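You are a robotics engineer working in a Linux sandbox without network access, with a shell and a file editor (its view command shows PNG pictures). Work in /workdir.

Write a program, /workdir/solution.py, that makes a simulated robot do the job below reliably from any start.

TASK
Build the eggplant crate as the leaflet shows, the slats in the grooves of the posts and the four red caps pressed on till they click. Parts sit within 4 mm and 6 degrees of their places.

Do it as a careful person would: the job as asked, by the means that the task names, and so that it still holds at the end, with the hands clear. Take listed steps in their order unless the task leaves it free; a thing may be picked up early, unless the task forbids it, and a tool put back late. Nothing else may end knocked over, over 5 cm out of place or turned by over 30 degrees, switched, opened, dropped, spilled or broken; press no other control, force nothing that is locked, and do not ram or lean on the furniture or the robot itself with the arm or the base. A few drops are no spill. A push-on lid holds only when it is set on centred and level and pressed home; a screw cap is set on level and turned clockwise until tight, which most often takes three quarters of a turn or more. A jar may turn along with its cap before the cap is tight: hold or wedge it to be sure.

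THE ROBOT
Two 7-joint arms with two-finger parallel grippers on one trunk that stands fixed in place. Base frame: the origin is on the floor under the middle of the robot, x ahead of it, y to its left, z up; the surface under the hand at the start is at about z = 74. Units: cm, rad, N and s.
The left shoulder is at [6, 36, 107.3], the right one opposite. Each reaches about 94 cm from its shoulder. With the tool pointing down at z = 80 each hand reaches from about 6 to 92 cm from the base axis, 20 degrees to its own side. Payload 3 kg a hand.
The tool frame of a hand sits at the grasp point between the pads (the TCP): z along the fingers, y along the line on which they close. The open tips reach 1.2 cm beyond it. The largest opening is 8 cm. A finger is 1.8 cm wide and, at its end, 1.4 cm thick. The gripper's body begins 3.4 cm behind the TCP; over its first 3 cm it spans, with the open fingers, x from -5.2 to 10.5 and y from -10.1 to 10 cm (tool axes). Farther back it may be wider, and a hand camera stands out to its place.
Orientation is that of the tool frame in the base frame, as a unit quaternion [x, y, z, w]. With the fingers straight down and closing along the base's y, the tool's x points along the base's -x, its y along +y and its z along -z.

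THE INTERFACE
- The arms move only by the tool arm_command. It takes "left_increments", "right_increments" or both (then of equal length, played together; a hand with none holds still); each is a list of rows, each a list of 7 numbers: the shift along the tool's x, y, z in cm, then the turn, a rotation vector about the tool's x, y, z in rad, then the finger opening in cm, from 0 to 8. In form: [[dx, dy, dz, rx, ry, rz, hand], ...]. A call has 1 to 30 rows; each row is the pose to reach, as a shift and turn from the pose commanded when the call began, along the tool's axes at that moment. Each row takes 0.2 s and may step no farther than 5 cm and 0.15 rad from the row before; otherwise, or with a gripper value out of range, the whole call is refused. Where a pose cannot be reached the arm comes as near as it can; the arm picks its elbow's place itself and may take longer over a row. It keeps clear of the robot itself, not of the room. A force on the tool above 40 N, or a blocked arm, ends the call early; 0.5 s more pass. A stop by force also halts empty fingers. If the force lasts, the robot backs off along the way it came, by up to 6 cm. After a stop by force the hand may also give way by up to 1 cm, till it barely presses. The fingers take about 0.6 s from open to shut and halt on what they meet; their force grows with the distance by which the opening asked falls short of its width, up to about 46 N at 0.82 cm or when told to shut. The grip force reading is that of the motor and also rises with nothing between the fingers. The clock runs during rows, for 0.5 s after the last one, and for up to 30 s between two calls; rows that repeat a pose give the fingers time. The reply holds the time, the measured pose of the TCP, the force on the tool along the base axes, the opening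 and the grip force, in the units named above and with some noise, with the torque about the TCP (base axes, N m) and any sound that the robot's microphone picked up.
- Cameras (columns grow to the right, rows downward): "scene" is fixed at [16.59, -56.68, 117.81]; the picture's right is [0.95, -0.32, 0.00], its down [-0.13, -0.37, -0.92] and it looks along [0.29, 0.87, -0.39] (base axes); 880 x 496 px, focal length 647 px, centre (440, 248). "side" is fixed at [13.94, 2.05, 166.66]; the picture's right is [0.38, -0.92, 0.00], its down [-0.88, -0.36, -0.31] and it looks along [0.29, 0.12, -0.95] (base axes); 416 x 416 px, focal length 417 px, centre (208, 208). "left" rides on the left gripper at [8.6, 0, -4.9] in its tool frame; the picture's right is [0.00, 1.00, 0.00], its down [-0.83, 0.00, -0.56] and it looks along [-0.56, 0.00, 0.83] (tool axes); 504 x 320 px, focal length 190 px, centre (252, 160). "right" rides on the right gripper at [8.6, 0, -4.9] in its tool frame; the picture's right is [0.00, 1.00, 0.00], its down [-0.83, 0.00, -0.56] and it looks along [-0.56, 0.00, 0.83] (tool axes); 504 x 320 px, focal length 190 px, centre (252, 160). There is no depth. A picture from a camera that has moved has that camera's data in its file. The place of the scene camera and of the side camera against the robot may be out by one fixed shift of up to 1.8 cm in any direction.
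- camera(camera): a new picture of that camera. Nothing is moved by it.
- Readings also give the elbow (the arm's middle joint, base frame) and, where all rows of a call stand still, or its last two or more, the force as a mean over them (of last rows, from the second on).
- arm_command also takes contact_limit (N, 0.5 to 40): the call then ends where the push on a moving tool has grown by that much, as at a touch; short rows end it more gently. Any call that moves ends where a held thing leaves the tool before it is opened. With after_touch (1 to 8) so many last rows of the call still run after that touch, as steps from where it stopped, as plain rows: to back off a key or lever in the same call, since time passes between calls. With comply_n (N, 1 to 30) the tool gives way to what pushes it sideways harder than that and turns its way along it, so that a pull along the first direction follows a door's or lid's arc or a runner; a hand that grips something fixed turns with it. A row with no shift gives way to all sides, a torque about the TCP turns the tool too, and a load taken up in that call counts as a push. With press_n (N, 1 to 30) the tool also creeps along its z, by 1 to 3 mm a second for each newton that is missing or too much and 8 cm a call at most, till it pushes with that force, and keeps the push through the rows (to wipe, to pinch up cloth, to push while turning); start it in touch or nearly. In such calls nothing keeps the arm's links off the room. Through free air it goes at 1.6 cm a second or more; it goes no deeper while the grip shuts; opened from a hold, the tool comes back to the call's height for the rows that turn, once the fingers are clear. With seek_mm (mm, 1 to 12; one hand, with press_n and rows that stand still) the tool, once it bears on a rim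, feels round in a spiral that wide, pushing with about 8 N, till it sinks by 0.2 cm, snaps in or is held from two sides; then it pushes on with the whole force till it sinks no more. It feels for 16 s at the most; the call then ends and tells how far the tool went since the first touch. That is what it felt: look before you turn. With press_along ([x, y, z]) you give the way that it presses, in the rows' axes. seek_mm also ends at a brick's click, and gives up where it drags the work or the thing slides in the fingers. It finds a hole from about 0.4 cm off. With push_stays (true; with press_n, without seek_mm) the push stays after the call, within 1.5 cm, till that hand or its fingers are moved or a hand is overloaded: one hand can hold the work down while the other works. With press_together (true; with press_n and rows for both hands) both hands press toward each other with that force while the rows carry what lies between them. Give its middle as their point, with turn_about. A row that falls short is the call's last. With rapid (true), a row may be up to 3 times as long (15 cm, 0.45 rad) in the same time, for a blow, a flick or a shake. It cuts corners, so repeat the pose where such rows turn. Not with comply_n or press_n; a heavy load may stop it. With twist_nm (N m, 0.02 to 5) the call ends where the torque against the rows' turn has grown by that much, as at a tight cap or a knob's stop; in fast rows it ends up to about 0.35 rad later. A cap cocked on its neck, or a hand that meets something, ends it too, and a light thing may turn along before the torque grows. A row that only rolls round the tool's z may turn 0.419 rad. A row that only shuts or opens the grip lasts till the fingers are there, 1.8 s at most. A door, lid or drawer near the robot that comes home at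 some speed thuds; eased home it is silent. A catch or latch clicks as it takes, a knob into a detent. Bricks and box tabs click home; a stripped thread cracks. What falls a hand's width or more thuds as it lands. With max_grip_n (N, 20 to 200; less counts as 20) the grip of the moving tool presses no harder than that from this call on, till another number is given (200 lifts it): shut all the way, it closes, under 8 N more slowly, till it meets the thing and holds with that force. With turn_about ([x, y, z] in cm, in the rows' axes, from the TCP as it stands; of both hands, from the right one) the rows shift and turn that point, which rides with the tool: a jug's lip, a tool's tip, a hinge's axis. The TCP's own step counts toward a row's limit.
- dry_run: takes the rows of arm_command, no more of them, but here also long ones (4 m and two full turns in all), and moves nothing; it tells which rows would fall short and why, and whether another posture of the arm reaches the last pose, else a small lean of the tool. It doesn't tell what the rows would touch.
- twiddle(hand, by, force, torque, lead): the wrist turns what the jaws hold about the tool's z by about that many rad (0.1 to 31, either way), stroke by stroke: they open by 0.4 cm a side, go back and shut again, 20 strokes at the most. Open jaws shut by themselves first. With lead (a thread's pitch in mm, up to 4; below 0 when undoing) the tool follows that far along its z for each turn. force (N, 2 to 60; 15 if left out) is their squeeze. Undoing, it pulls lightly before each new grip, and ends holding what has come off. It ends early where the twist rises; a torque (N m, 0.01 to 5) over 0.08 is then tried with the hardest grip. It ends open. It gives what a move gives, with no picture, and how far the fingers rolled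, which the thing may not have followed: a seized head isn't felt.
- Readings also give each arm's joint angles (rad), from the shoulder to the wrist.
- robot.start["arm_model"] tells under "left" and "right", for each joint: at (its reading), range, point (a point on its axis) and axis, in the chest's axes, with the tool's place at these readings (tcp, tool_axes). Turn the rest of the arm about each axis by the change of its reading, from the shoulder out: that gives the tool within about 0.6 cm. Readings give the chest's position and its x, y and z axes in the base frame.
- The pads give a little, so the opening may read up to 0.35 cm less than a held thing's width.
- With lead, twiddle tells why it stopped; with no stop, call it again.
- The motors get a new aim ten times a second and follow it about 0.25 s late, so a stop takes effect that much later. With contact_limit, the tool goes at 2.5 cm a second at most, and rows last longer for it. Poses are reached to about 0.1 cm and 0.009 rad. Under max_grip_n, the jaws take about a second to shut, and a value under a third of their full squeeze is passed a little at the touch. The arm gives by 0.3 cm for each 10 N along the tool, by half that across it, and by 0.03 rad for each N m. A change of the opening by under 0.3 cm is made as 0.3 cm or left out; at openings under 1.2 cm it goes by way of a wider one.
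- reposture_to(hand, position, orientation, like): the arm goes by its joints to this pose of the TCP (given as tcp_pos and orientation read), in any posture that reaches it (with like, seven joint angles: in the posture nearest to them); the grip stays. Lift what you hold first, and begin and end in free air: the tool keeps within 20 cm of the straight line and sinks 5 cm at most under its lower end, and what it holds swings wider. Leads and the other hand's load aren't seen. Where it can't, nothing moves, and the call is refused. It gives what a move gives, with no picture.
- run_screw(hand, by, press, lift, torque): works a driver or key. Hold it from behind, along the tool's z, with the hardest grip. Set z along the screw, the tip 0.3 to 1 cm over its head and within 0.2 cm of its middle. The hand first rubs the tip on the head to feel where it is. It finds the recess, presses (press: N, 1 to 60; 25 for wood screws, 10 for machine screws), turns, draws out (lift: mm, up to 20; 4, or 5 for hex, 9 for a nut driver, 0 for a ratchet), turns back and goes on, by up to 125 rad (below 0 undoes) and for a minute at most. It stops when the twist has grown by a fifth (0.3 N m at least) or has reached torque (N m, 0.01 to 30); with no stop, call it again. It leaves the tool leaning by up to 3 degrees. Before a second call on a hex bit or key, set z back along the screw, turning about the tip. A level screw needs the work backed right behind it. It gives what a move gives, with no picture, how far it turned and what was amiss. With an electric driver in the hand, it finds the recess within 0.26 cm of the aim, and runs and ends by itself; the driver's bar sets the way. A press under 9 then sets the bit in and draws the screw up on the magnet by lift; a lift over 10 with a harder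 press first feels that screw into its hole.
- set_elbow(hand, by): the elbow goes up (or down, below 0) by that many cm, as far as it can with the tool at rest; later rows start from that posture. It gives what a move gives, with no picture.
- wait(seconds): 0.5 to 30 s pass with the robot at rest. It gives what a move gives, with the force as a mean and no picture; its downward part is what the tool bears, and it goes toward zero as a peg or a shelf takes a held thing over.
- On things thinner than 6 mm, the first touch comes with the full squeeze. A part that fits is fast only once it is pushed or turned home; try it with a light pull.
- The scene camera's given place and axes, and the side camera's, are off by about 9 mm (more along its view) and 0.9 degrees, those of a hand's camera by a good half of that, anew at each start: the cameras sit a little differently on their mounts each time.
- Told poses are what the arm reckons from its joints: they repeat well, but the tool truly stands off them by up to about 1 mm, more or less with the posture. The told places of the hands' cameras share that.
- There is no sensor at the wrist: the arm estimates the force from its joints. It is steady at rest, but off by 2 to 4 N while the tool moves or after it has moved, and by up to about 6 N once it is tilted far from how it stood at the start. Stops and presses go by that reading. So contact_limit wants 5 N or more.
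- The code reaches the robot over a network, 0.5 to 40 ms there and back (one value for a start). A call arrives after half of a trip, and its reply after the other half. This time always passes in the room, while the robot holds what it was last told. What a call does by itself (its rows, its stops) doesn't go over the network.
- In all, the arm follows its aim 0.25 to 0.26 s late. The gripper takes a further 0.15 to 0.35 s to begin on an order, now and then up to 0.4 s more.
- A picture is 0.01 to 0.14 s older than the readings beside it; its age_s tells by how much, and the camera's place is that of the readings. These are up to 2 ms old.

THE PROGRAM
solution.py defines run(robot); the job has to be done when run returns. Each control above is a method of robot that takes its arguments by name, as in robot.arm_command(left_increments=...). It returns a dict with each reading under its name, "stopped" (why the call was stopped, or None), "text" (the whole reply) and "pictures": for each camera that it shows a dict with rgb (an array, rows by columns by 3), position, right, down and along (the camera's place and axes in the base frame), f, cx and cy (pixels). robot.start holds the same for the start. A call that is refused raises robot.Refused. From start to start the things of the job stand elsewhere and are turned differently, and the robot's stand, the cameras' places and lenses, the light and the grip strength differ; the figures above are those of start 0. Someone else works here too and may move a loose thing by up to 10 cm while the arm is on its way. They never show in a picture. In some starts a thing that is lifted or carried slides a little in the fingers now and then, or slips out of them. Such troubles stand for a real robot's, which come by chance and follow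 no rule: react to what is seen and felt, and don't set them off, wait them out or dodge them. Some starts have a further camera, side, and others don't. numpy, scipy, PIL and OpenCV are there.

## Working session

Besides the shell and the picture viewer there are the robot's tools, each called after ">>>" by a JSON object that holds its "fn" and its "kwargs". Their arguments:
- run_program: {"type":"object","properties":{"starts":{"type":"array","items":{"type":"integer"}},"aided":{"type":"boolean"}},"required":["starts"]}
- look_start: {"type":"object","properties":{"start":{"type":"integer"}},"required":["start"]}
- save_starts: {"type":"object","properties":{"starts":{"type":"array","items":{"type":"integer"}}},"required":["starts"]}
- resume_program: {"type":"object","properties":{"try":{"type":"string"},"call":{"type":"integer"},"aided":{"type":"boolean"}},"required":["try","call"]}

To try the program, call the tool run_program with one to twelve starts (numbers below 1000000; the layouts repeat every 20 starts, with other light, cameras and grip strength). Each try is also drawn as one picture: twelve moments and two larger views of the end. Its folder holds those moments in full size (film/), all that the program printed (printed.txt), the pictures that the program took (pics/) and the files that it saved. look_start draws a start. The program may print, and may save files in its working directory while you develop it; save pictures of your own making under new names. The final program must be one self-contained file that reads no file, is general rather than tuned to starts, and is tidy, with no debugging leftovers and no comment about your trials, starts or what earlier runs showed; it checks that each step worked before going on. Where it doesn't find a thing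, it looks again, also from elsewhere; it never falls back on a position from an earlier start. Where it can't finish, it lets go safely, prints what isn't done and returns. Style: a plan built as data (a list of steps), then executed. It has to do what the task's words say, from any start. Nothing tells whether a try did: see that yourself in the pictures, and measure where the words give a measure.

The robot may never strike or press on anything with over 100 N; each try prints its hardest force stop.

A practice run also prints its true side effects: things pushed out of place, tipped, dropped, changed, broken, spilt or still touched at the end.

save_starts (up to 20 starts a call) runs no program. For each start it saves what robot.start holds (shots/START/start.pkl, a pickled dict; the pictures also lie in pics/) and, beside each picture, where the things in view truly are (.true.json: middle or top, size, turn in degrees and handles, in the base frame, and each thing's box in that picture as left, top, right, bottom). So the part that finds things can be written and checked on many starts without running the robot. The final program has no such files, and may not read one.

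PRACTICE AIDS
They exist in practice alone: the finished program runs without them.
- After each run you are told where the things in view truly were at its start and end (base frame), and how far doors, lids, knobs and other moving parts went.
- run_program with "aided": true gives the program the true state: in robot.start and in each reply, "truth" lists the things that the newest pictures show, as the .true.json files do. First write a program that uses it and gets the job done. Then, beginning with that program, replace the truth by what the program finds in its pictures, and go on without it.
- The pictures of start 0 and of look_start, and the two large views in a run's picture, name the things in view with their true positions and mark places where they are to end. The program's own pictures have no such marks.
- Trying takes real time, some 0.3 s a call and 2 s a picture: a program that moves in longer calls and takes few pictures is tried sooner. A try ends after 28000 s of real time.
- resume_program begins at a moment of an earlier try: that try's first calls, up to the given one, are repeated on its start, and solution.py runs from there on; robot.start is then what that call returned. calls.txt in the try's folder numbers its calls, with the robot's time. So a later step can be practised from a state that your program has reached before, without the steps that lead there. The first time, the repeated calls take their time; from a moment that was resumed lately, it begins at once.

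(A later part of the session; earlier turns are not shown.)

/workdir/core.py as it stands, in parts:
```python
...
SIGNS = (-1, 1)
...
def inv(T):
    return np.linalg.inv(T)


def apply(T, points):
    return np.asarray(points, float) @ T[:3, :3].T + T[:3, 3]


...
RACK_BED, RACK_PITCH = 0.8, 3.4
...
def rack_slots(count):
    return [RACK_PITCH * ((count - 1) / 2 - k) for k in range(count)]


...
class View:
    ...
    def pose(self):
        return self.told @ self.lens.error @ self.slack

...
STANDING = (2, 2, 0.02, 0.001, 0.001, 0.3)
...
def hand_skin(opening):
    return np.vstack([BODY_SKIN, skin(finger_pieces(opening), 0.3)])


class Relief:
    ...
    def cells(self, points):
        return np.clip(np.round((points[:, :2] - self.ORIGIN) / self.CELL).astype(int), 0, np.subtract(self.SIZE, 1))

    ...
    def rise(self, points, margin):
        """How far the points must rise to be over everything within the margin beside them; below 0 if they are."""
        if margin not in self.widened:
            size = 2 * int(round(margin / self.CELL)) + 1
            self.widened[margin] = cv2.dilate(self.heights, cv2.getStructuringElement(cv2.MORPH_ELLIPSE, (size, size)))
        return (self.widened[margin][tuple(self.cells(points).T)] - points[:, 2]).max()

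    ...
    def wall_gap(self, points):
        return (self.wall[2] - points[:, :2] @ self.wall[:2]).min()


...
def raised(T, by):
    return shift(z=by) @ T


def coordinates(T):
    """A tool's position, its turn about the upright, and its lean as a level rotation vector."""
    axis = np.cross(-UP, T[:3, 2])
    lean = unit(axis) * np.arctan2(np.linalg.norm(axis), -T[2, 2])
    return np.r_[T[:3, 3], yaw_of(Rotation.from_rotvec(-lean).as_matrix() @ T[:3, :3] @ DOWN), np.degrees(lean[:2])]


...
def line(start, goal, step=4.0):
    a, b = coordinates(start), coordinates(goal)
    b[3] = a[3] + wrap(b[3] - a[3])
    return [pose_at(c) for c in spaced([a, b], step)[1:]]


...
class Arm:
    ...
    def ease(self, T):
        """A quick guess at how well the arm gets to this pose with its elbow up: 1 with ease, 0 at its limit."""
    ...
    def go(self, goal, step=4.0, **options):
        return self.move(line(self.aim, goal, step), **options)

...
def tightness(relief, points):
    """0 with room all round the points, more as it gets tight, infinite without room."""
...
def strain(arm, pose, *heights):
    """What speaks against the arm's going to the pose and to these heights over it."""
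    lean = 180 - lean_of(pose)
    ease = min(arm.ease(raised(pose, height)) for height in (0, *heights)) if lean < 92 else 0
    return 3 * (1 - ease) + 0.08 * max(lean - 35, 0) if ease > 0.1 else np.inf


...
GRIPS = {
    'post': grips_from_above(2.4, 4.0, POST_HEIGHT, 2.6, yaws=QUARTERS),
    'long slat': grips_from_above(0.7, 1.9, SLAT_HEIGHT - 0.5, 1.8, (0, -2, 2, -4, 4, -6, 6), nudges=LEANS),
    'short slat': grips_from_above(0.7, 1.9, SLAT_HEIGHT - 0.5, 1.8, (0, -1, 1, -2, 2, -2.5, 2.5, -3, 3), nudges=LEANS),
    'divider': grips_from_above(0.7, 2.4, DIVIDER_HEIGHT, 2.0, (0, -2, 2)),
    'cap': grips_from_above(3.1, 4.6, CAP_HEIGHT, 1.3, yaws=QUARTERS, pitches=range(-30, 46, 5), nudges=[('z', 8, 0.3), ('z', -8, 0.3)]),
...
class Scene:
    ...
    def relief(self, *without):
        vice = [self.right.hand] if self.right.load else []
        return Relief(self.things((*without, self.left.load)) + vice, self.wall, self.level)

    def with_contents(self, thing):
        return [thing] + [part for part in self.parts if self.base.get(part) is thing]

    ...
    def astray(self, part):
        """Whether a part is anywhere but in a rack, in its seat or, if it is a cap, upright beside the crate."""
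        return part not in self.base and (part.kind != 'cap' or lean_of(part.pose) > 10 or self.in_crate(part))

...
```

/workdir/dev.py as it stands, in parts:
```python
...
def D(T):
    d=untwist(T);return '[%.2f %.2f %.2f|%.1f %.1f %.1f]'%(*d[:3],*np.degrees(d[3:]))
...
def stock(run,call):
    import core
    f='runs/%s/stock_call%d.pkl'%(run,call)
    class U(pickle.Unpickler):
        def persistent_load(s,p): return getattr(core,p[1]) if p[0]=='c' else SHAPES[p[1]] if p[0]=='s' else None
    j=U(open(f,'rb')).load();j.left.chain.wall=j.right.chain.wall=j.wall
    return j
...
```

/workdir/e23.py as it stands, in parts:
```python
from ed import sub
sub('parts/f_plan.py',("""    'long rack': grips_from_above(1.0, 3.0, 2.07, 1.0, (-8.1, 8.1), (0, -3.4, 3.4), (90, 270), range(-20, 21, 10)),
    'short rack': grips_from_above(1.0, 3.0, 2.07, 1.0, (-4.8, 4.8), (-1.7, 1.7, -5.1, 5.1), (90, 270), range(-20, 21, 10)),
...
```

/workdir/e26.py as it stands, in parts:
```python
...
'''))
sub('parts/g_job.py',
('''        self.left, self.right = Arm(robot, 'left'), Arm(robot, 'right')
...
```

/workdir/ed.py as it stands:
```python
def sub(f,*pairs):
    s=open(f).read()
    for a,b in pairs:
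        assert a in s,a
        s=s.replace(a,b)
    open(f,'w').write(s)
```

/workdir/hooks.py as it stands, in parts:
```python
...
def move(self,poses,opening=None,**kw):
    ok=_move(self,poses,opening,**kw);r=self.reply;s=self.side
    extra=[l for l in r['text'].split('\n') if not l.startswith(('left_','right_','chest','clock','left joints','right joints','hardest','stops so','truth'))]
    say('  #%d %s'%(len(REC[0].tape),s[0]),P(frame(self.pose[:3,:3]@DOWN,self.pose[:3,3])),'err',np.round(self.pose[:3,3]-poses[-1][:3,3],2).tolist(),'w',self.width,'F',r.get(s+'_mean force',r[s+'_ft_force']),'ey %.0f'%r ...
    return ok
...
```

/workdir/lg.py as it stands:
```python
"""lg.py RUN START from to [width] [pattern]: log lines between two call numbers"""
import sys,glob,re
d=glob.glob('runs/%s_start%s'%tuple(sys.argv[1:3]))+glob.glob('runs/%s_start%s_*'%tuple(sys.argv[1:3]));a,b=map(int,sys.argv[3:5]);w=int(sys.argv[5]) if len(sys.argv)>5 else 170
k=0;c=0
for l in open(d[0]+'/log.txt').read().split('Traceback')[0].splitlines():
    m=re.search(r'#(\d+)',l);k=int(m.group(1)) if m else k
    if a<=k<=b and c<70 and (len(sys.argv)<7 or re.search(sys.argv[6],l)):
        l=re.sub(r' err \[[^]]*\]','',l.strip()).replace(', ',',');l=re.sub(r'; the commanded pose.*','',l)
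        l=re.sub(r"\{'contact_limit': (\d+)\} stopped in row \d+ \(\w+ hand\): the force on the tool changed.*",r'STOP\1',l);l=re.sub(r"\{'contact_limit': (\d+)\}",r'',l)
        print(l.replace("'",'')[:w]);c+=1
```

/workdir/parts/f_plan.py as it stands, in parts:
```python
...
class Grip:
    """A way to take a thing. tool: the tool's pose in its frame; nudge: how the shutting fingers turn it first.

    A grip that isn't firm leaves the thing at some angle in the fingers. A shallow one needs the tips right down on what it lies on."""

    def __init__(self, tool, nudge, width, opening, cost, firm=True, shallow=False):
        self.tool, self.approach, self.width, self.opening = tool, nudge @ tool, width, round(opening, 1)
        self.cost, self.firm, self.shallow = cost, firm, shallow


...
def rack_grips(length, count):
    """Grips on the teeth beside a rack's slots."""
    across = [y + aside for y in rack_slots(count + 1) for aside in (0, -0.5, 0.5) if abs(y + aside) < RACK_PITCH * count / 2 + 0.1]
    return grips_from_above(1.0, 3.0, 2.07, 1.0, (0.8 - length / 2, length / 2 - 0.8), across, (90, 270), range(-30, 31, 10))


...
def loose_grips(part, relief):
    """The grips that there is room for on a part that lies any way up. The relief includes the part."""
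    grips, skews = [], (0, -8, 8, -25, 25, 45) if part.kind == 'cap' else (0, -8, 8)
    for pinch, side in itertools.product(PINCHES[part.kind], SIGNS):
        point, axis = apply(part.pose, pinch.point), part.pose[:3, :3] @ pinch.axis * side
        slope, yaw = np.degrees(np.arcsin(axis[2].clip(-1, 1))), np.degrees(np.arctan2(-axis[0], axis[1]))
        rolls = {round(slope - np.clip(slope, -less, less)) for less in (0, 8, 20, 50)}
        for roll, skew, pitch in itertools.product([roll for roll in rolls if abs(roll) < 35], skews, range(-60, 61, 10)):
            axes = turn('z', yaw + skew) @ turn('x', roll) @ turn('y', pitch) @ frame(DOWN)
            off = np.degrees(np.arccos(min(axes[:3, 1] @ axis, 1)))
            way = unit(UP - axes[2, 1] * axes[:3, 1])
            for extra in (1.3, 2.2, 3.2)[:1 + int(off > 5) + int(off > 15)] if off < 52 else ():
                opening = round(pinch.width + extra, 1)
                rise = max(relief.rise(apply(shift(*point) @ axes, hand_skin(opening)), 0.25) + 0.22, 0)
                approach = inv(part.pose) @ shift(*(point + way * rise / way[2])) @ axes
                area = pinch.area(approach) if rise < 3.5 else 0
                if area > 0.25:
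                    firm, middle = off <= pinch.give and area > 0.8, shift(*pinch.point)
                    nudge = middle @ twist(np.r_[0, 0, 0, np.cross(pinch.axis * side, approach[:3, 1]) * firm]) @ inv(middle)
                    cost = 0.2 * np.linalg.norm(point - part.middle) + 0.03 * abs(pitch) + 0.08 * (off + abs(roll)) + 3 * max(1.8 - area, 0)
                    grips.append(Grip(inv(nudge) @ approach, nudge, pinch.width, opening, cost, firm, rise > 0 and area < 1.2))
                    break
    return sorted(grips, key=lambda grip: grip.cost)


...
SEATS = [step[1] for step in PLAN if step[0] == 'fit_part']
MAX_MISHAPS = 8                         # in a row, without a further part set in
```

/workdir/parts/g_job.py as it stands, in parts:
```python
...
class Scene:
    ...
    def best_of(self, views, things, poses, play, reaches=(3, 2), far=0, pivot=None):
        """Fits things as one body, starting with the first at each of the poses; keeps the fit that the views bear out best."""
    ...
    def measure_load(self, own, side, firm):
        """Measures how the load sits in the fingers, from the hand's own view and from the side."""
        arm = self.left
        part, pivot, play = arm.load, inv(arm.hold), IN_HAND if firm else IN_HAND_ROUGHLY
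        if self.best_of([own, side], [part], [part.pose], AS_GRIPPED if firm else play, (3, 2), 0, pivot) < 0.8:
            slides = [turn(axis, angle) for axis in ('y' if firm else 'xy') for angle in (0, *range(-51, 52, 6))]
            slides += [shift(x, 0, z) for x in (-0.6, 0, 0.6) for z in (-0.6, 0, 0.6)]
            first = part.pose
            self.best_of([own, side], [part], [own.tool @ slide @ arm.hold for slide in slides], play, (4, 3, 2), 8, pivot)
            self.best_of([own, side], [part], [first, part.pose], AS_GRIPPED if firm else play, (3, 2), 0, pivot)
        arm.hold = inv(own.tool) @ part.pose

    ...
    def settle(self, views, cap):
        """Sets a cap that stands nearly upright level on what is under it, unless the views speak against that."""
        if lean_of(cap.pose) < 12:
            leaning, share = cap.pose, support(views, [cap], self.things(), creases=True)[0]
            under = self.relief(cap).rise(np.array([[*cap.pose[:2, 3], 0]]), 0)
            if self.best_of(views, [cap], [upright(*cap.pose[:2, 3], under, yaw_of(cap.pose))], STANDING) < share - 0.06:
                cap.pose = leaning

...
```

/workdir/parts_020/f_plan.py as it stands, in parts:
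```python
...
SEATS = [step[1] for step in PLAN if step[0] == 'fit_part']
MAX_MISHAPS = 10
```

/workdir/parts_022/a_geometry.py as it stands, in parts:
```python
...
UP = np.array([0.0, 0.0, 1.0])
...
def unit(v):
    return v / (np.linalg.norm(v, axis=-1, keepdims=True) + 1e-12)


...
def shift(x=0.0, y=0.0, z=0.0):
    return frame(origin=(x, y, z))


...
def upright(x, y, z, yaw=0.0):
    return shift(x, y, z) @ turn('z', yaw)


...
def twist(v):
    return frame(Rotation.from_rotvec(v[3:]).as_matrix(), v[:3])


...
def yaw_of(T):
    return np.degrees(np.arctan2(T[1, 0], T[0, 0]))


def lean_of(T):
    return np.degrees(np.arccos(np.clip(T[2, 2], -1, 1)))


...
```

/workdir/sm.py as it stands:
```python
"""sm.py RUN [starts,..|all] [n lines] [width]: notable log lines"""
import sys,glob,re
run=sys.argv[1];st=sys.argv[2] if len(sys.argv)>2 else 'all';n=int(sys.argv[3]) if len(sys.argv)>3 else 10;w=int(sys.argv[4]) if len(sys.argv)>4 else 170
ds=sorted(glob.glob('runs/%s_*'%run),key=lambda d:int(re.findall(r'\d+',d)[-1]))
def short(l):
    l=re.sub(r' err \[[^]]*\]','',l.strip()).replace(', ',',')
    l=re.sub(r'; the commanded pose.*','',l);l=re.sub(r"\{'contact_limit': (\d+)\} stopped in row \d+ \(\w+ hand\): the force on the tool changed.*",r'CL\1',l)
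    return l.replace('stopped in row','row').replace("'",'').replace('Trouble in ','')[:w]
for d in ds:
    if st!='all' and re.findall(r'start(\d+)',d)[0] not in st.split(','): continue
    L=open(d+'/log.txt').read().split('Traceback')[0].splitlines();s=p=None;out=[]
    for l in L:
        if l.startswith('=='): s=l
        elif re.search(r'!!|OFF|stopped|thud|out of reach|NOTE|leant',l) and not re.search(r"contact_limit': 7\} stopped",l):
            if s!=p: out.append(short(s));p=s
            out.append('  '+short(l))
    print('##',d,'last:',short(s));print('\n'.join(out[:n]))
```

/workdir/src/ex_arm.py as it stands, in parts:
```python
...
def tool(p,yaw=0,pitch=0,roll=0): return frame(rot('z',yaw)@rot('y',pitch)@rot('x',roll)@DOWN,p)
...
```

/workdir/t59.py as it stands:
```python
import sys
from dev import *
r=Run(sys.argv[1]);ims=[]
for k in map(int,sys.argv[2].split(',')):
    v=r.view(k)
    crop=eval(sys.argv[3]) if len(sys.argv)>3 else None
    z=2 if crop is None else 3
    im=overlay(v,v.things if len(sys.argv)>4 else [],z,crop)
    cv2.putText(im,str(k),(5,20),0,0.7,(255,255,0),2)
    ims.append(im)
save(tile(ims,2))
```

```bash
cd /workdir && cat > t63.py <<'EOF'
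from dev import *
j=stock('026_start80',322)
p=[p for p in j.parts if j.astray(p)][0];rack=j.fixtures['long rack']
here=j.relief();n=0
for grip in GRIPS['long rack']:
    T=rack.pose@grip.tool;pts=apply(T,hand_skin(grip.opening))
    t,s=tightness(here,pts),strain(j.left,T,10)
    if here.rise(pts,0.25)<0.5: print(np.round(coordinates(T),1),grip.tool[:3,3].round(1),t,s,'%.2f'%here.rise(pts,0.25),'wall %.1f'%here.wall_gap(pts),'ease %.2f %.2f'%(j.left.ease(T),j.left.ease(raised(T,10))))
for s in j.with_contents(rack): print(D(inv(rack.pose)@s.pose))
EOF
python t63.py 2>&1 | tail -32
```

```text
[0.00 0.00 0.00|-0.0 -0.0 -0.0]
[-0.02 5.09 0.80|0.1 0.1 0.0]
[0.01 1.69 0.79|-0.4 -0.0 0.1]
[-0.00 -1.70 0.80|0.2 0.0 0.0]
[-0.00 -5.08 0.80|0.3 0.1 0.0]
```

```bash
cd /workdir && cat > t63.py <<'EOF'
from dev import *
j=stock('026_start80',322)
p=[p for p in j.parts if j.astray(p)][0];rack=j.fixtures['long rack']
here=j.relief();n=0
for grip in GRIPS['long rack']:
    T=rack.pose@grip.tool;H=hand_skin(grip.opening);pts=apply(T,H)
    if grip.tool[1,3]>5.5 and grip.tool[0,3]>0:
        here.rise(pts,0.25);d=here.widened[0.25][tuple(here.cells(pts).T)]-pts[:,2]
        print(np.round(coordinates(T),1),grip.tool[:3,3].round(1),'%.2f'%d.max(),H[d.argmax()].round(1),'wall %.1f'%here.wall_gap(pts),'ease %.2f %.2f'%(j.left.ease(T),j.left.ease(raised(T,10))))
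EOF
python t63.py 2>&1 | tail -32
```

```text
[53.7 42.9 76.3 76.6 -0.  -0. ] [8.1 6.3 2.3] 3.62 [0.5 2.9 1.2] wall 3.1 ease 0.22 0.99
[53.7 42.9 76.4 76.6 -9.8  2.3] [8.1 6.3 2.4] 3.39 [0.4 2.8 1.2] wall -1.4 ease 0.72 1.00
[  53.7   42.9   76.3 -103.4   -0.    -0. ] [8.1 6.3 2.3] 3.62 [-0.6 -2.9  1.2] wall -0.8 ease 0.22 0.99
[  53.7   42.9   76.4 -103.4    9.7   -2.3] [8.1 6.3 2.4] 3.62 [-0.9 -2.9  1.2] wall 0.6 ease 0.17 0.82
[53.9 43.4 76.3 76.6 -0.  -0. ] [8.1 6.8 2.3] 1.46 [ 1.   3.2 -1. ] wall 2.6 ease 0.23 1.00
[53.9 43.4 76.4 76.6 -9.8  2.3] [8.1 6.8 2.4] 3.31 [0.9 2.9 1.2] wall -1.9 ease 0.73 1.00
[  53.9   43.4   76.3 -103.4   -0.    -0. ] [8.1 6.8 2.3] 1.40 [-1.  -3.2 -1. ] wall -1.3 ease 0.23 1.00
[  53.9   43.4   76.4 -103.4    9.7   -2.3] [8.1 6.8 2.4] 1.86 [-1.  -3.  -0.6] wall 0.1 ease 0.17 0.82
[53.7 42.9 76.4 76.6  9.7 -2.3] [8.1 6.3 2.4] 3.62 [0.9 2.9 1.2] wall 5.2 ease 0.17 0.71
[ 53.7  42.9  76.5  76.6 -19.5   4.6] [8.1 6.3 2.5] 3.27 [0.2 2.8 1.2] wall -5.6 ease 1.00 1.00
[  53.7   42.9   76.4 -103.4   -9.8    2.3] [8.1 6.3 2.4] 3.42 [-0.3 -2.8  1.2] wall -1.8 ease 0.72 1.00
[  53.7   42.9   76.5 -103.4   19.4   -4.6] [8.1 6.3 2.5] 3.48 [-0.9 -2.8  1. ] wall 2.3 ease 0.51 0.94
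[53.9 43.4 76.4 76.6  9.7 -2.3] [8.1 6.8 2.4] 1.86 [ 1.   3.  -0.6] wall 4.7 ease 0.17 0.73
[ 53.9  43.4  76.5  76.6 -19.5   4.6] [8.1 6.8 2.5] 3.01 [0.9 2.9 1.2] wall -6.0 ease 1.00 1.00
[  53.9   43.4   76.4 -103.4   -9.8    2.3] [8.1 6.8 2.4] 3.31 [-0.9 -2.9  1.2] wall -2.3 ease 0.73 1.00
[  53.9   43.4   76.5 -103.4   19.4   -4.6] [8.1 6.8 2.5] 1.95 [-1.  -3.  -0.6] wall 1.8 ease 0.51 0.93
[53.7 42.9 76.5 76.6 19.4 -4.6] [8.1 6.3 2.5] 3.48 [0.9 2.7 1. ] wall 6.6 ease -0.37 0.06
[ 53.7  42.9  76.5  76.6 -29.2   7. ] [8.1 6.3 2.6] 3.17 [0.  2.8 1.2] wall -9.3 ease 1.00 1.00
[  53.7   42.9   76.5 -103.4  -19.5    4.6] [8.1 6.3 2.5] 3.27 [-0.1 -2.9  1.2] wall -5.6 ease 1.00 1.00
[  53.7   42.9   76.5 -103.4   29.1   -7. ] [8.1 6.3 2.6] 3.08 [-0.9 -2.2  0.6] wall 4.2 ease 1.00 1.00
[53.9 43.4 76.5 76.6 19.4 -4.6] [8.1 6.8 2.5] 2.14 [ 0.9  2.7 -0.4] wall 6.1 ease -0.35 0.08
[ 53.9  43.4  76.5  76.6 -29.2   7. ] [8.1 6.8 2.6] 2.95 [0.4 2.8 1.2] wall -9.8 ease 1.00 1.00
[  53.9   43.4   76.5 -103.4  -19.5    4.6] [8.1 6.8 2.5] 3.10 [-0.6 -2.9  1.2] wall -6.0 ease 1.00 1.00
[  53.9   43.4   76.5 -103.4   29.1   -7. ] [8.1 6.8 2.6] 2.09 [-1.  -3.  -0.6] wall 3.7 ease 1.00 1.00
[53.7 42.9 76.5 76.6 29.1 -7. ] [8.1 6.3 2.6] 2.94 [0.9 2.9 0.4] wall 7.7 ease -0.93 -0.46
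[  53.7   42.9   76.5 -103.4  -29.2    7. ] [8.1 6.3 2.6] 3.17 [ 0.  -2.8  1.2] wall -9.3 ease 1.00 1.00
[53.9 43.4 76.5 76.6 29.1 -7. ] [8.1 6.8 2.6] 2.72 [ 9.9  0.8 -5.6] wall 7.2 ease -0.92 -0.45
[  53.9   43.4   76.5 -103.4  -29.2    7. ] [8.1 6.8 2.6] 2.85 [-0.6 -2.9  1.2] wall -9.8 ease 1.00 1.00
```

```bash
cd /workdir && python - <<'EOF'
from ed import sub
sub('parts/f_plan.py',('''    """Grips on the teeth beside a rack's slots."""
    across = [y + aside for y in rack_slots(count + 1) for aside in (0, -0.5, 0.5) if abs(y + aside) < RACK_PITCH * count / 2 + 0.1]
''','''    """Grips on the teeth beside a rack's slots."""
    across = [y + aside for y in rack_slots(count - 1) for aside in (0, -0.5, 0.5)] + [side * (RACK_PITCH * count / 2 + 0.3) for side in SIGNS]
'''))
EOF
python build.py hooks.py >/dev/null 2>&1; python t48.py 026_start80 322 2>&1 | tail -3; python sm.py 026 84,87 50 170 2>&1 | cut -c1-170; python sm.py 026 93 70 170 2>&1 | sed -n 42,70p | cut -c1-150
```

```text
travel [53.9 43.7 81.3 76.6 -0.  -0. ]
pull long rack [5.14 4.31 0.00|0.0 -0.0 -10.0] 0.6s
drag0 False 0.2s
## runs/026_start84 last: == clear_hands #1413 t 3587
== fit_part (post,1,-1) #93 t 354
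  #114 l (57.56 23.85 85.61|-91.8 8.7 0.1) w 2.34 F [-0.7,0.7,1.5] ey 32 CL9
  truth #117 OFF crate floor [51.1,14.7,75.6] d[0.0,0.5,0.0] tilt 0; LOAD d[0.17,-0.05,0.31] tilt 0/0.3; OFF corner post [44.6,5.4,80.0] d[-0.0,0.5,0.1] tilt 0; OFF corne
== fit_part (long slat,-1,0) #150 t 511
  NOTE drop long slat row 4 of 20
  !! fit_part the long slat slipped out of the fingers
== take_stock #159 t 531
  truth #163 OFF long slat [52.0,32.8,77.1] d[0.1,-2.3,0.1] tilt 62
  NOTE stock: missing [] astray [(long slat,[52.0,32.7,77.2],62),(long slat,[53.4,34.7,77.2],157)]
== fit_part (long slat,-1,0) #202 t 874
  NOTE choose: none [(long slat,(53.66 35.53 79.24|-16.2 -0.1 156.9))]
== drag long slat  #202 t 900
  NOTE choose: none [(long slat,(51.40 30.82 76.14|-18.9 -1.3 -61.8))]
== drag long slat  #202 t 957
  truth #205 OFF long slat [52.0,35.5,77.0] d[-1.4,0.8,-0.2] tilt 12
== fit_part (long slat,1,0) #221 t 1030
  NOTE choose: none [(long slat,(53.66 35.53 79.24|-16.2 -0.1 156.9))]
== drag long slat  #221 t 1048
  NOTE choose: none [(long slat,(51.40 30.82 76.14|-18.9 -1.3 -61.8))]
== slide long rack  #221 t 1114
  NOTE   choose 18.9 right hand w0.7 rough shallow long slat (52.85 38.37 74.82|-16.1 -0.0 -0.2) at [45,41,80,-24,16,37] put [45,18,102,-87,42,-30] open 2.0 2.9s
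== hand_over right hand  #228 t 1145
  truth #232 LOAD d[0.07,-1.13,0.04] tilt 30/30.1; OFF long slat [51.1,34.5,77.0] d[-0.9,1.8,-0.2] tilt 12; OFF long slat [51.2,32.0,76.9] d[-0.8,-0.7,-0.3] tilt 60
  NOTE   choose 1.5 (long slat,1,0) w0.7   long slat (46.95 9.93 96.85|-90.0 0.0 -0.0) at [47,15,99,-90,20,0] put [45,19,78,-92,20,-1] open 2.0 1.1s
  #266 l (45.12 19.47 78.04|-92.0 19.9 0.1) w 0.7 F [0.0,0.6,2.1] ey 29 CL9
== take_stock #270 t 1275
  NOTE stock: missing [] astray [(long slat,[51.2,31.9,77.0],119),(long slat,[51.1,34.4,77.0],169)]
== fit_part (short slat,-1,0) #314 t 1452
  NOTE   choose 20.1 rack w0.7   long slat (51.31 34.77 79.17|155.4 -0.0 -168.7) at [44,38,80,-33,11,17] put [45,40,80,-25,9,19] open 2.9 2.8s
  truth #321 OFF corner post [56.7,4.4,80.0] d[-0.3,-0.4,0.1] tilt 0; OFF long slat [57.2,13.8,78.0] d[-0.2,-0.5,-0.0] tilt 0; LOAD d[0.0,0.17,0.43] tilt 1/179.0; OFF lon
  #322 l (44.03 37.70 80.70|-32.6 20.0 -0.3) w 0.62 F [0.4,1.4,2.0] ey 36 CL8
  !! fit_part the long slat is jammed
== take_stock #324 t 1484
  truth #328 OFF long slat [50.5,33.8,77.6] d[-0.1,0.3,-0.7] tilt 11; OFF long slat [49.7,30.2,77.0] d[-1.5,-1.7,0.0] tilt 0
  NOTE stock: missing [] astray [(long slat,[50.5,33.7,77.6],170),(long slat,[49.7,30.1,77.0],180)]
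== fit_part (short slat,-1,0) #367 t 1635
  NOTE   choose 5.4 rack w0.7   long slat (50.58 34.08 79.79|-29.9 -4.1 170.5) at [53,32,80,-39,-7,6] put [57,38,79,-29,3,5] open 2.9 7.0s
  truth #374 LOAD d[0.15,0.15,-0.02] tilt 10/169.2; OFF long slat [50.1,31.2,76.8] d[0.4,1.1,-0.2] tilt 8
  #375 l (53.31 32.42 79.69|-38.8 0.1 -9.3) w 0.6 F [0.15,1.08,1.26] ey 36 CL8
  !! fit_part the long slat is jammed
== take_stock #377 t 1669
  NOTE stock: missing [] astray [(long slat,[50.7,34.1,77.7],171),(long slat,[50.1,31.1,76.8],172)]
== fit_part (short slat,-1,0) #420 t 1762
  NOTE   choose 7.2 rack w0.7   long slat (50.78 34.41 79.83|-38.1 -4.2 171.6) at [56,30,80,-31,0,0] put [60,36,79,-36,2,3] open 2.9 3.8s
  truth #427 LOAD d[0.12,0.06,0.06] tilt 4/176.2; OFF long slat [50.0,29.0,76.6] d[-0.1,-2.1,-0.2] tilt 1
  !! fit_part the long slat is jammed
== take_stock #430 t 1785
  NOTE stock: missing [] astray [(long slat,[50.4,33.6,77.6],11),(long slat,[50.0,28.9,76.7],179)]
== fit_part (short slat,-1,0) #473 t 1930
  NOTE   choose 6.2 rack w0.7   long slat (50.30 33.19 75.48|-30.1 -3.9 -10.1) at [46,36,77,-24,-5,13] put [49,42,77,-29,6,11] open 2.9 8.2s
## runs/026_start87 last: == clear_hands #620 t 1774
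== fit_part (post,-1,-1) #42 t 268
  #56 l (61.84 25.04 84.31|-92.2 10.6 0.0) w 2.41 F [-0.41,0.4,2.7] ey 31 CL9
== fit_part (short slat,1,0) #177 t 571
  #183 l (53.38 -5.10 78.18|178.5 4.3 5.0) w 0.65 F [-1.0,0.42,3.46] ey 25  row 1 (left hand): the force on the tool passed its limit at 40 N (the readings are from after
== fit_part (long slat,-1,1) #206 t 655
  NOTE drop long slat row 4 of 13
  !! fit_part the long slat slipped out of the fingers
== take_stock #215 t 674
  truth #219 OFF long slat [45.4,30.6,77.3] d[1.7,-4.8,0.3] tilt 4
  NOTE stock: missing [] astray [(long slat,[45.4,30.6,77.3],176)]
== fit_part (long slat,-1,1) #246 t 834
  NOTE   choose 1.2 (long slat,-1,1) w0.7   long slat (45.31 30.64 79.45|-2.3 -3.5 -179.8) at [45,31,77,6,-2,20] put [52,25,82,-2,1,23] open 2.0 2.5s
== slide long rack  #266 t 883
  NOTE drop long slat row 1 of 19
  !! fit_part the long slat slipped out of the fingers
== take_stock #287 t 917
  truth #291 OFF long slat [45.7,37.4,77.0] d[-0.5,1.5,-6.2] tilt 0
  NOTE stock: missing [] astray []
== fit_part (short slat,1,1) #379 t 1195
  #393 l (42.68 17.45 83.96|-91.4 28.2 0.3) w 0.68 F [-1.0,-0.4,1.4] ey 25 CL9
== fit_part (divider,) #397 t 1253
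  #419 l (52.29 19.46 83.41|-91.9 2.9 0.1) w 0.65 F [-2.64,-1.31,8.92] ey 27 CL9
== fit_part (cap,1,1) #499 t 1526
  NOTE   choose 7.3 table w3.1 rough shallow cap (32.47 48.07 74.00|5.6 -0.0 0.0) at [32,48,76,-59,34,20] put [31,-14,76,-65,36,17] open 5.3 1.7s
  #508 l (32.44 48.03 75.85|-58.2 39.8 0.4) w 5.33 F [0.4,1.1,0.5] ey 32 CL8
  #529 l (30.84 -14.13 76.96|-53.3 55.0 43.6) w 3.02 F [-4.77,6.72,15.6] ey 5 CL9
== take_stock #531 t 1590
  NOTE stock: missing [] astray []
  NOTE   choose 0.4 table w3.1   cap (31.27 -14.18 73.93|-115.9 1.5 1.5) at [31,-14,76,-116,9,-4] put [31,-14,76,-120,7,-4] open 4.4 5.4s
== take_stock #577 t 1681
  NOTE stock: missing [] astray []
== fit_part (long slat,1,1) #665 t 2181
  !! fit_part no long slat can be brought to its place
== take_stock #665 t 2181
  NOTE stock: missing [long slat] astray []
== fit_part (long slat,1,1) #741 t 2337
  !! fit_part no long slat can be brought to its place
== take_stock #741 t 2337
  NOTE stock: missing [long slat] astray []
== fit_part (long slat,1,1) #827 t 2543
  !! fit_part no long slat can be brought to its place
== take_stock #827 t 2543
  NOTE stock: missing [long slat] astray []
== fit_part (long slat,1,1) #913 t 2714
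  !! fit_part no long slat can be brought to its place
== take_stock #913 t 2714
  NOTE stock: missing [long slat] astray []
== fit_part (long slat,1,1) #988 t 2856
  !! fit_part no long slat can be brought to its place
== take_stock #988 t 2856
  NOTE stock: missing [long slat] astray []
== fit_part (long slat,1,1) #1079 t 3087
  !! fit_part no long slat can be brought to its place
== take_stock #1079 t 3087
  truth #1109 OFF long slat [59.1,25.5,78.0] d[-12.4,0.3,-0.0] tilt 0
  NOTE stock: missing [long slat] astray []
== fit_part (long slat,1,1) #1178 t 3367
  !! fit_part no long slat can be brought to its place
== take_stock #1178 t 3367
  NOTE stock: missing [long slat] astray []
```

```bash
cd /workdir && python lg.py 026 87 177 186 230 2>&1 | head -20; echo; python lg.py 026 87 499 620 170 'choose|NOTE|!!|==' 2>&1 | head -30; python lg.py 026 83 106 132 200 2>&1 | head -40
```

```text
fit #177 floor 7 v1 (52.26 19.29 73.95|178.0 0.0 0.0) d [0.00 0.00 0.00|0.0 0.0 -0.0] sup 0.83 1446 lens [0.10 -0.31 -0.66|-0.5 0.1 0.0]
best short slat (61.86 18.91 75.69|-91.8 -0.3 0.4) d [0.03 0.09 -0.06|0.4 -0.3 0.0] 0.97
best short slat (61.83 18.95 75.75|-91.7 -0.0 -0.0) d [-0.00 0.05 -0.00|-0.1 -0.0 0.0] 0.97
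== fit_part (short slat,1,0) #177 t 571
choose 6.9 (short slat,1,0) w0.7   short slat (51.34 -5.35 74.76|-1.8 0.1 -0.1) at [53,-5,78,178,-5,-5] put [43,22,79,-92,5,0] open 2.2 5.6s
#178 r (41.86 -41.90 106.23|50.0 -9.7 0.2) w 7.99 F [-1.55,-0.63,1.09] ey -41
#180 l (53.36 -5.08 83.11|178.9 5.1 5.1) w 2.23 F [-0.62,1.59,0.94] ey 26
fit #181 short rack 5 v1 (51.34 -8.75 73.95|-1.7 -0.0 -0.0) d [0.11 0.00 -0.01|0.0 -0.0 0.0] sup 0.94 1719
best short slat (51.43 -5.34 74.75|-1.7 0.3 0.0) d [-0.02 0.01 0.00|0.2 0.1 0.1] 0.95
#182 l (53.39 -5.10 78.12|178.5 4.7 5.0) w 2.23 F [-0.69,-0.11,1.67] ey 25 
#183 l (53.38 -5.10 78.18|178.5 4.3 5.0) w 0.65 F [-1.0,0.42,3.46] ey 25  stopped in row 1 (left hand): the force on the tool passed its limit at 40 N (the readings are from after the stop)
#184 l (53.41 -5.13 80.64|178.6 4.5 5.1) w 0.61 F [-0.61,0.9,0.45] ey 25
#186 l (42.79 21.54 90.91|-91.5 5.1 0.3) w 0.61 F [-1.12,-0.26,1.74] ey 33

== fit_part (cap,1,1) #499 t 1526
choose: none []
NOTE   choose 7.3 table w3.1 rough shallow cap (32.47 48.07 74.00|5.6 -0.0 0.0) at [32,48,76,-59,34,20] put [31,-14,76,-65,36,17] open 5.3 1.7s
== take_stock #531 t 1590
NOTE stock: missing [] astray []
choose: none []
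NOTE   choose 0.4 table w3.1   cap (31.27 -14.18 73.93|-115.9 1.5 1.5) at [31,-14,76,-116,9,-4] put [31,-14,76,-120,7,-4] open 4.4 5.4s
== take_stock #577 t 1681
NOTE stock: missing [] astray []
choose 1.2 (cap,1,1) w3.1   cap (31.00 -14.00 74.00|-120.0 0.0 0.0) at [31,-14,76,-30,2,4] put [43,13,86,-3,0,5] open 4.6 0.1s
== restore_racks #620 t 1774
== clear_hands #620 t 1774
== fit_part (post,-1,-1) #106 t 409
NOTE   choose 12.6 rack w2.4   post (55.10 7.95 75.59|76.8 -69.4 90.7) at [64,6,76,-14,-10,13] put [44,14,85,11,15,-79] open 4.6 3.2s
#108 l (63.52 6.32 81.24|-14.5 9.9 -12.8) w 4.55 F [-0.47,-1.21,0.47] ey 19
best post (55.08 7.95 75.62|77.0 -69.4 90.5) d [0.02 0.01 -0.02|-0.0 0.1 0.0] 0.87
#110 l (63.47 6.27 76.44|-14.7 9.6 -13.4) w 4.55 F [0.34,-2.16,1.31] ey 19 
#111 l (63.47 6.26 76.43|-14.7 9.6 -13.4) w 2.34 F [0.3,-2.18,1.43] ey 19
#112 l (63.51 6.29 78.89|-14.7 9.6 -13.4) w 2.34 F [0.05,-2.2,-0.5] ey 19
#114 l (53.02 17.99 103.89|-44.6 10.4 0.3) w 2.34 F [0.2,-1.97,-1.08] ey 33
#115 swing left 1 [1.0,-0.0,-0.6] -> [1.0,-0.0,-0.6] ey 33
!! Trouble in fit_part the left hand has no free way
== recover #115 t 439
#116 l (53.00 18.03 107.05|-45.1 9.9 -0.0) w 2.34 F [0.16,-1.85,-1.88] ey 34
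#118 l (52.99 18.02 103.98|-45.1 9.9 -0.0) w 2.34 F [0.18,-1.9,0.21] ey 33
#119 swing left 1 [1.0,-0.0,-0.6] -> [1.0,-0.0,-0.6] ey 33
!! Trouble in recover the left hand has no free way
== recover #119 t 453
#120 l (53.00 18.01 107.00|-45.1 9.9 -0.0) w 2.34 F [0.0,-0.47,-0.83] ey 34
#122 l (53.04 17.99 104.03|-45.1 9.9 -0.0) w 2.34 F [0.62,-1.56,-0.25] ey 33
#123 swing left 1 [0.9,-0.0,-0.6] -> [0.9,-0.0,-0.6] ey 33
!! Trouble in recover the left hand has no free way
== recover #123 t 466
#124 l (53.02 18.00 107.02|-45.1 9.9 -0.0) w 2.34 F [0.29,-3.08,-1.7] ey 34
#126 l (74.09 43.70 78.77|-59.8 9.7 0.1) w 2.34 F [-0.43,-2.41,0.92] ey 31
truth #127 LOAD d[-0.23,0.0,-0.03] tilt 91/90.1
best post (69.82 51.12 77.90|-57.5 -89.5 177.7) d [-0.02 0.02 0.02|0.1 -0.4 0.0] 0.92
#129 l (74.19 43.65 76.88|-59.8 9.3 0.2) w 2.34 F [0.92,-0.25,1.23] ey 31
#130 l (74.33 43.65 76.24|-60.4 9.0 -0.3) w 2.34 F [-1.14,-1.01,3.06] ey 31 
#131 l (74.28 43.67 76.12|-60.4 9.0 -0.3) w 3.53 F [0.47,-1.33,0.92] ey 31
#132 l (74.23 43.68 82.14|-60.4 9.0 -0.3) w 3.53 F [-1.38,-1.72,-1.62] ey 31
== take_stock #132 t 489
```

```bash
cd /workdir && python lg.py 026 93 220 241 200 2>&1 | head -40; python t59.py 026_start93 233,234 "(60,0,444,320)" 1 2>&1 | tail -3
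```

```text
== fit_part (long slat,-1,0) #220 t 894
NOTE   choose 10.6 right hand w0.7 rough  long slat (67.14 48.76 78.92|-0.7 3.0 129.8) at [70,47,77,3,0,0] put [47,7,99,-86,-3,10] open 3.9 25.0s
#222 l (70.16 46.99 82.39|2.7 -0.1 0.5) w 3.96 F [-0.22,-2.07,-0.84] ey 42
best long slat (67.16 48.79 78.86|-0.6 2.7 130.3) d [0.02 -0.07 0.02|0.6 0.2 0.2] 0.96
#224 l (70.22 47.07 77.30|2.7 -0.1 0.5) w 3.96 F [0.33,0.99,-0.71] ey 42 
#225 l (70.22 47.07 77.30|2.7 -0.1 0.5) w 0.68 F [0.39,1.13,-0.58] ey 42
#226 l (70.26 47.09 79.79|2.7 -0.1 0.5) w 0.68 F [0.45,-1.67,-2.62] ey 42
== hand_over right hand  #226 t 938
#229 l (46.93 6.68 98.90|-85.9 -1.9 -9.7) w 0.68 F [1.04,-0.58,-0.93] ey 31
#230 r (47.10 -10.04 99.17|0.5 -29.8 89.9) w 7.99 F [0.69,1.95,1.39] ey -63
truth #231 LOAD d[-0.05,-0.14,-0.28] tilt 10/120.2
best long slat (48.78 9.89 100.04|-89.5 0.3 121.1) d [-0.04 0.03 -0.02|0.9 0.2 -0.2] 0.30
best long slat (47.11 9.66 101.32|-86.6 1.5 170.1) d [0.18 1.98 0.78|49.8 0.9 -3.5] 0.77
best long slat (47.11 9.68 101.34|-86.6 1.6 170.4) d [0.19 1.98 0.76|49.2 0.6 -3.3] 0.74
#233 l (46.95 6.83 98.75|-86.8 -1.7 -60.3) w 0.68 F [2.02,1.35,-3.21] ey 33
#234 r (47.01 -2.02 99.18|0.4 -29.8 89.9) w 2.63 F [0.48,1.39,1.39] ey -59
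#235 r (46.97 1.96 99.02|-0.2 -30.2 90.2) w 2.63 F [0.23,2.46,3.07] ey -56 
#236 r (47.08 1.95 98.90|-0.4 -30.0 90.1) w 0.68 F [1.96,1.68,1.95] ey -56
#237 l (46.79 6.80 98.88|-87.0 -2.0 -60.1) w 1.91 F [2.29,2.28,-2.63] ey 33
#238 l (47.12 7.20 103.97|-86.6 -0.8 -59.9) w 2.27 F [8.25,8.05,-31.58] ey 33
!! Trouble in hand_over the long slat slipped out of the fingers
!! Trouble in fit_part the long slat slipped out of the fingers
== recover #239 t 990
== take_stock #239 t 990
#240 l (46.93 6.79 104.85|-86.8 -1.8 -60.3) w 1.87 F [2.1,1.44,-2.91] ey 33  heard: thud,thud
    n=s.snaps.get(k,{});side=s.tape[k-1][1]['camera']
                             ~~~~~~~~~~~~~~^^^^^^^^^^
KeyError: 'camera'
```

```bash
cd /workdir && python - <<'EOF'
from ed import sub
sub('parts/f_plan.py',('''                    firm, middle = off <= pinch.give and area > 0.8, shift(*pinch.point)
                    nudge = middle @ twist(np.r_[0, 0, 0, np.cross(pinch.axis * side, approach[:3, 1]) * firm]) @ inv(middle)
''','''                    firm, middle = off <= pinch.give and area > 0.8, shift(*pinch.point)
                    squaring = unit(np.cross(pinch.axis * side, approach[:3, 1])) * np.radians(off) * (off < 40 or pinch.width < 1)
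                    nudge = middle @ twist(np.r_[0, 0, 0, squaring]) @ inv(middle)
'''),("A grip that isn't firm leaves the thing at some angle in the fingers.","A grip that isn't firm may leave the thing at any angle in the fingers."),
("MAX_MISHAPS = 8  ","MAX_MISHAPS = 10 "))
sub('parts/g_job.py',('''        arm = self.left
        arm.load = None
        arm.grip(min(round(arm.width, 1) + 1.2, 8))
        arm.go(raised(arm.aim, 6), 1.5)
''','''        """Opens the left hand and draws it up, at first along the faces of its fingers."""
        arm = self.left
        arm.load = None
        arm.grip(min(round(arm.width, 1) + 1.2, 8))
        clear = shift(*3 * unit(UP - arm.aim[2, 1] * arm.aim[:3, 1])) @ arm.aim
        arm.move(line(arm.aim, clear, 1.5) + line(clear, raised(clear, 3), 1.5))
'''),('''            if self.best_of(views, [cap], [upright(*cap.pose[:2, 3], under, yaw_of(cap.pose))], STANDING) < share - 0.06:
''','''            if self.best_of(views, [cap], [upright(*cap.pose[:2, 3], under, yaw_of(cap.pose))], STANDING) < share - 0.06 and lean_of(leaning) > 5:
'''))
EOF
sed -n 1,58p parts/a_geometry.py; python build.py hooks.py 2>&1 | tail -3; python t48.py 026_start93 220 2>&1 | tail -12
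```

```text
"""Builds the eggplant crate: floor, posts, two rings of slats, divider, caps.

Lengths are in cm, angles in degrees unless a name says otherwise. A pose is a 4 x 4 matrix.
"""
import copy
import itertools
from collections import namedtuple
from contextlib import suppress
from functools import lru_cache

import cv2
import numpy as np
from scipy.ndimage import distance_transform_edt, gaussian_filter1d
from scipy.spatial import ConvexHull, cKDTree
from scipy.spatial.transform import Rotation


# ------------------------------------------------------------------ geometry

UP = np.array([0.0, 0.0, 1.0])
DOWN = np.diag([-1.0, 1.0, -1.0])
SIGNS = (-1, 1)


def unit(v):
    return v / (np.linalg.norm(v, axis=-1, keepdims=True) + 1e-12)


def frame(axes=np.eye(3), origin=(0, 0, 0)):
    T = np.eye(4)
    T[:3, :3], T[:3, 3] = axes, origin
    return T


def shift(x=0.0, y=0.0, z=0.0):
    return frame(origin=(x, y, z))


def turn(axis, degrees):
    return frame(Rotation.from_euler(axis, degrees, degrees=True).as_matrix())


def upright(x, y, z, yaw=0.0):
    return shift(x, y, z) @ turn('z', yaw)


def inv(T):
    return np.linalg.inv(T)


def apply(T, points):
    return np.asarray(points, float) @ T[:3, :3].T + T[:3, 3]


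def twist(v):
    return frame(Rotation.from_rotvec(v[3:]).as_matrix(), v[:3])


long slat (67.14 48.76 78.92|-0.7 3.0 129.8)
11.8 right hand 3 w0.7 rough [70, 47, 77, 3, -1, 10] [47, 7, 99, -89, 6, -30] 3.9
drag False 0.4s
unbuild False 3.2s
pull False 0.7s
drag0 False 0.8s
long slat (59.44 49.15 79.16|-0.2 -0.1 167.9)
17.2 rack 2 w0.7 firm [55, 49, 78, -1, -4, 10] [55, 52, 78, 0, 0, 10] 3.5
drag False 0.4s
unbuild False 2.1s
pull False 0.6s
drag0 False 0.4s
```

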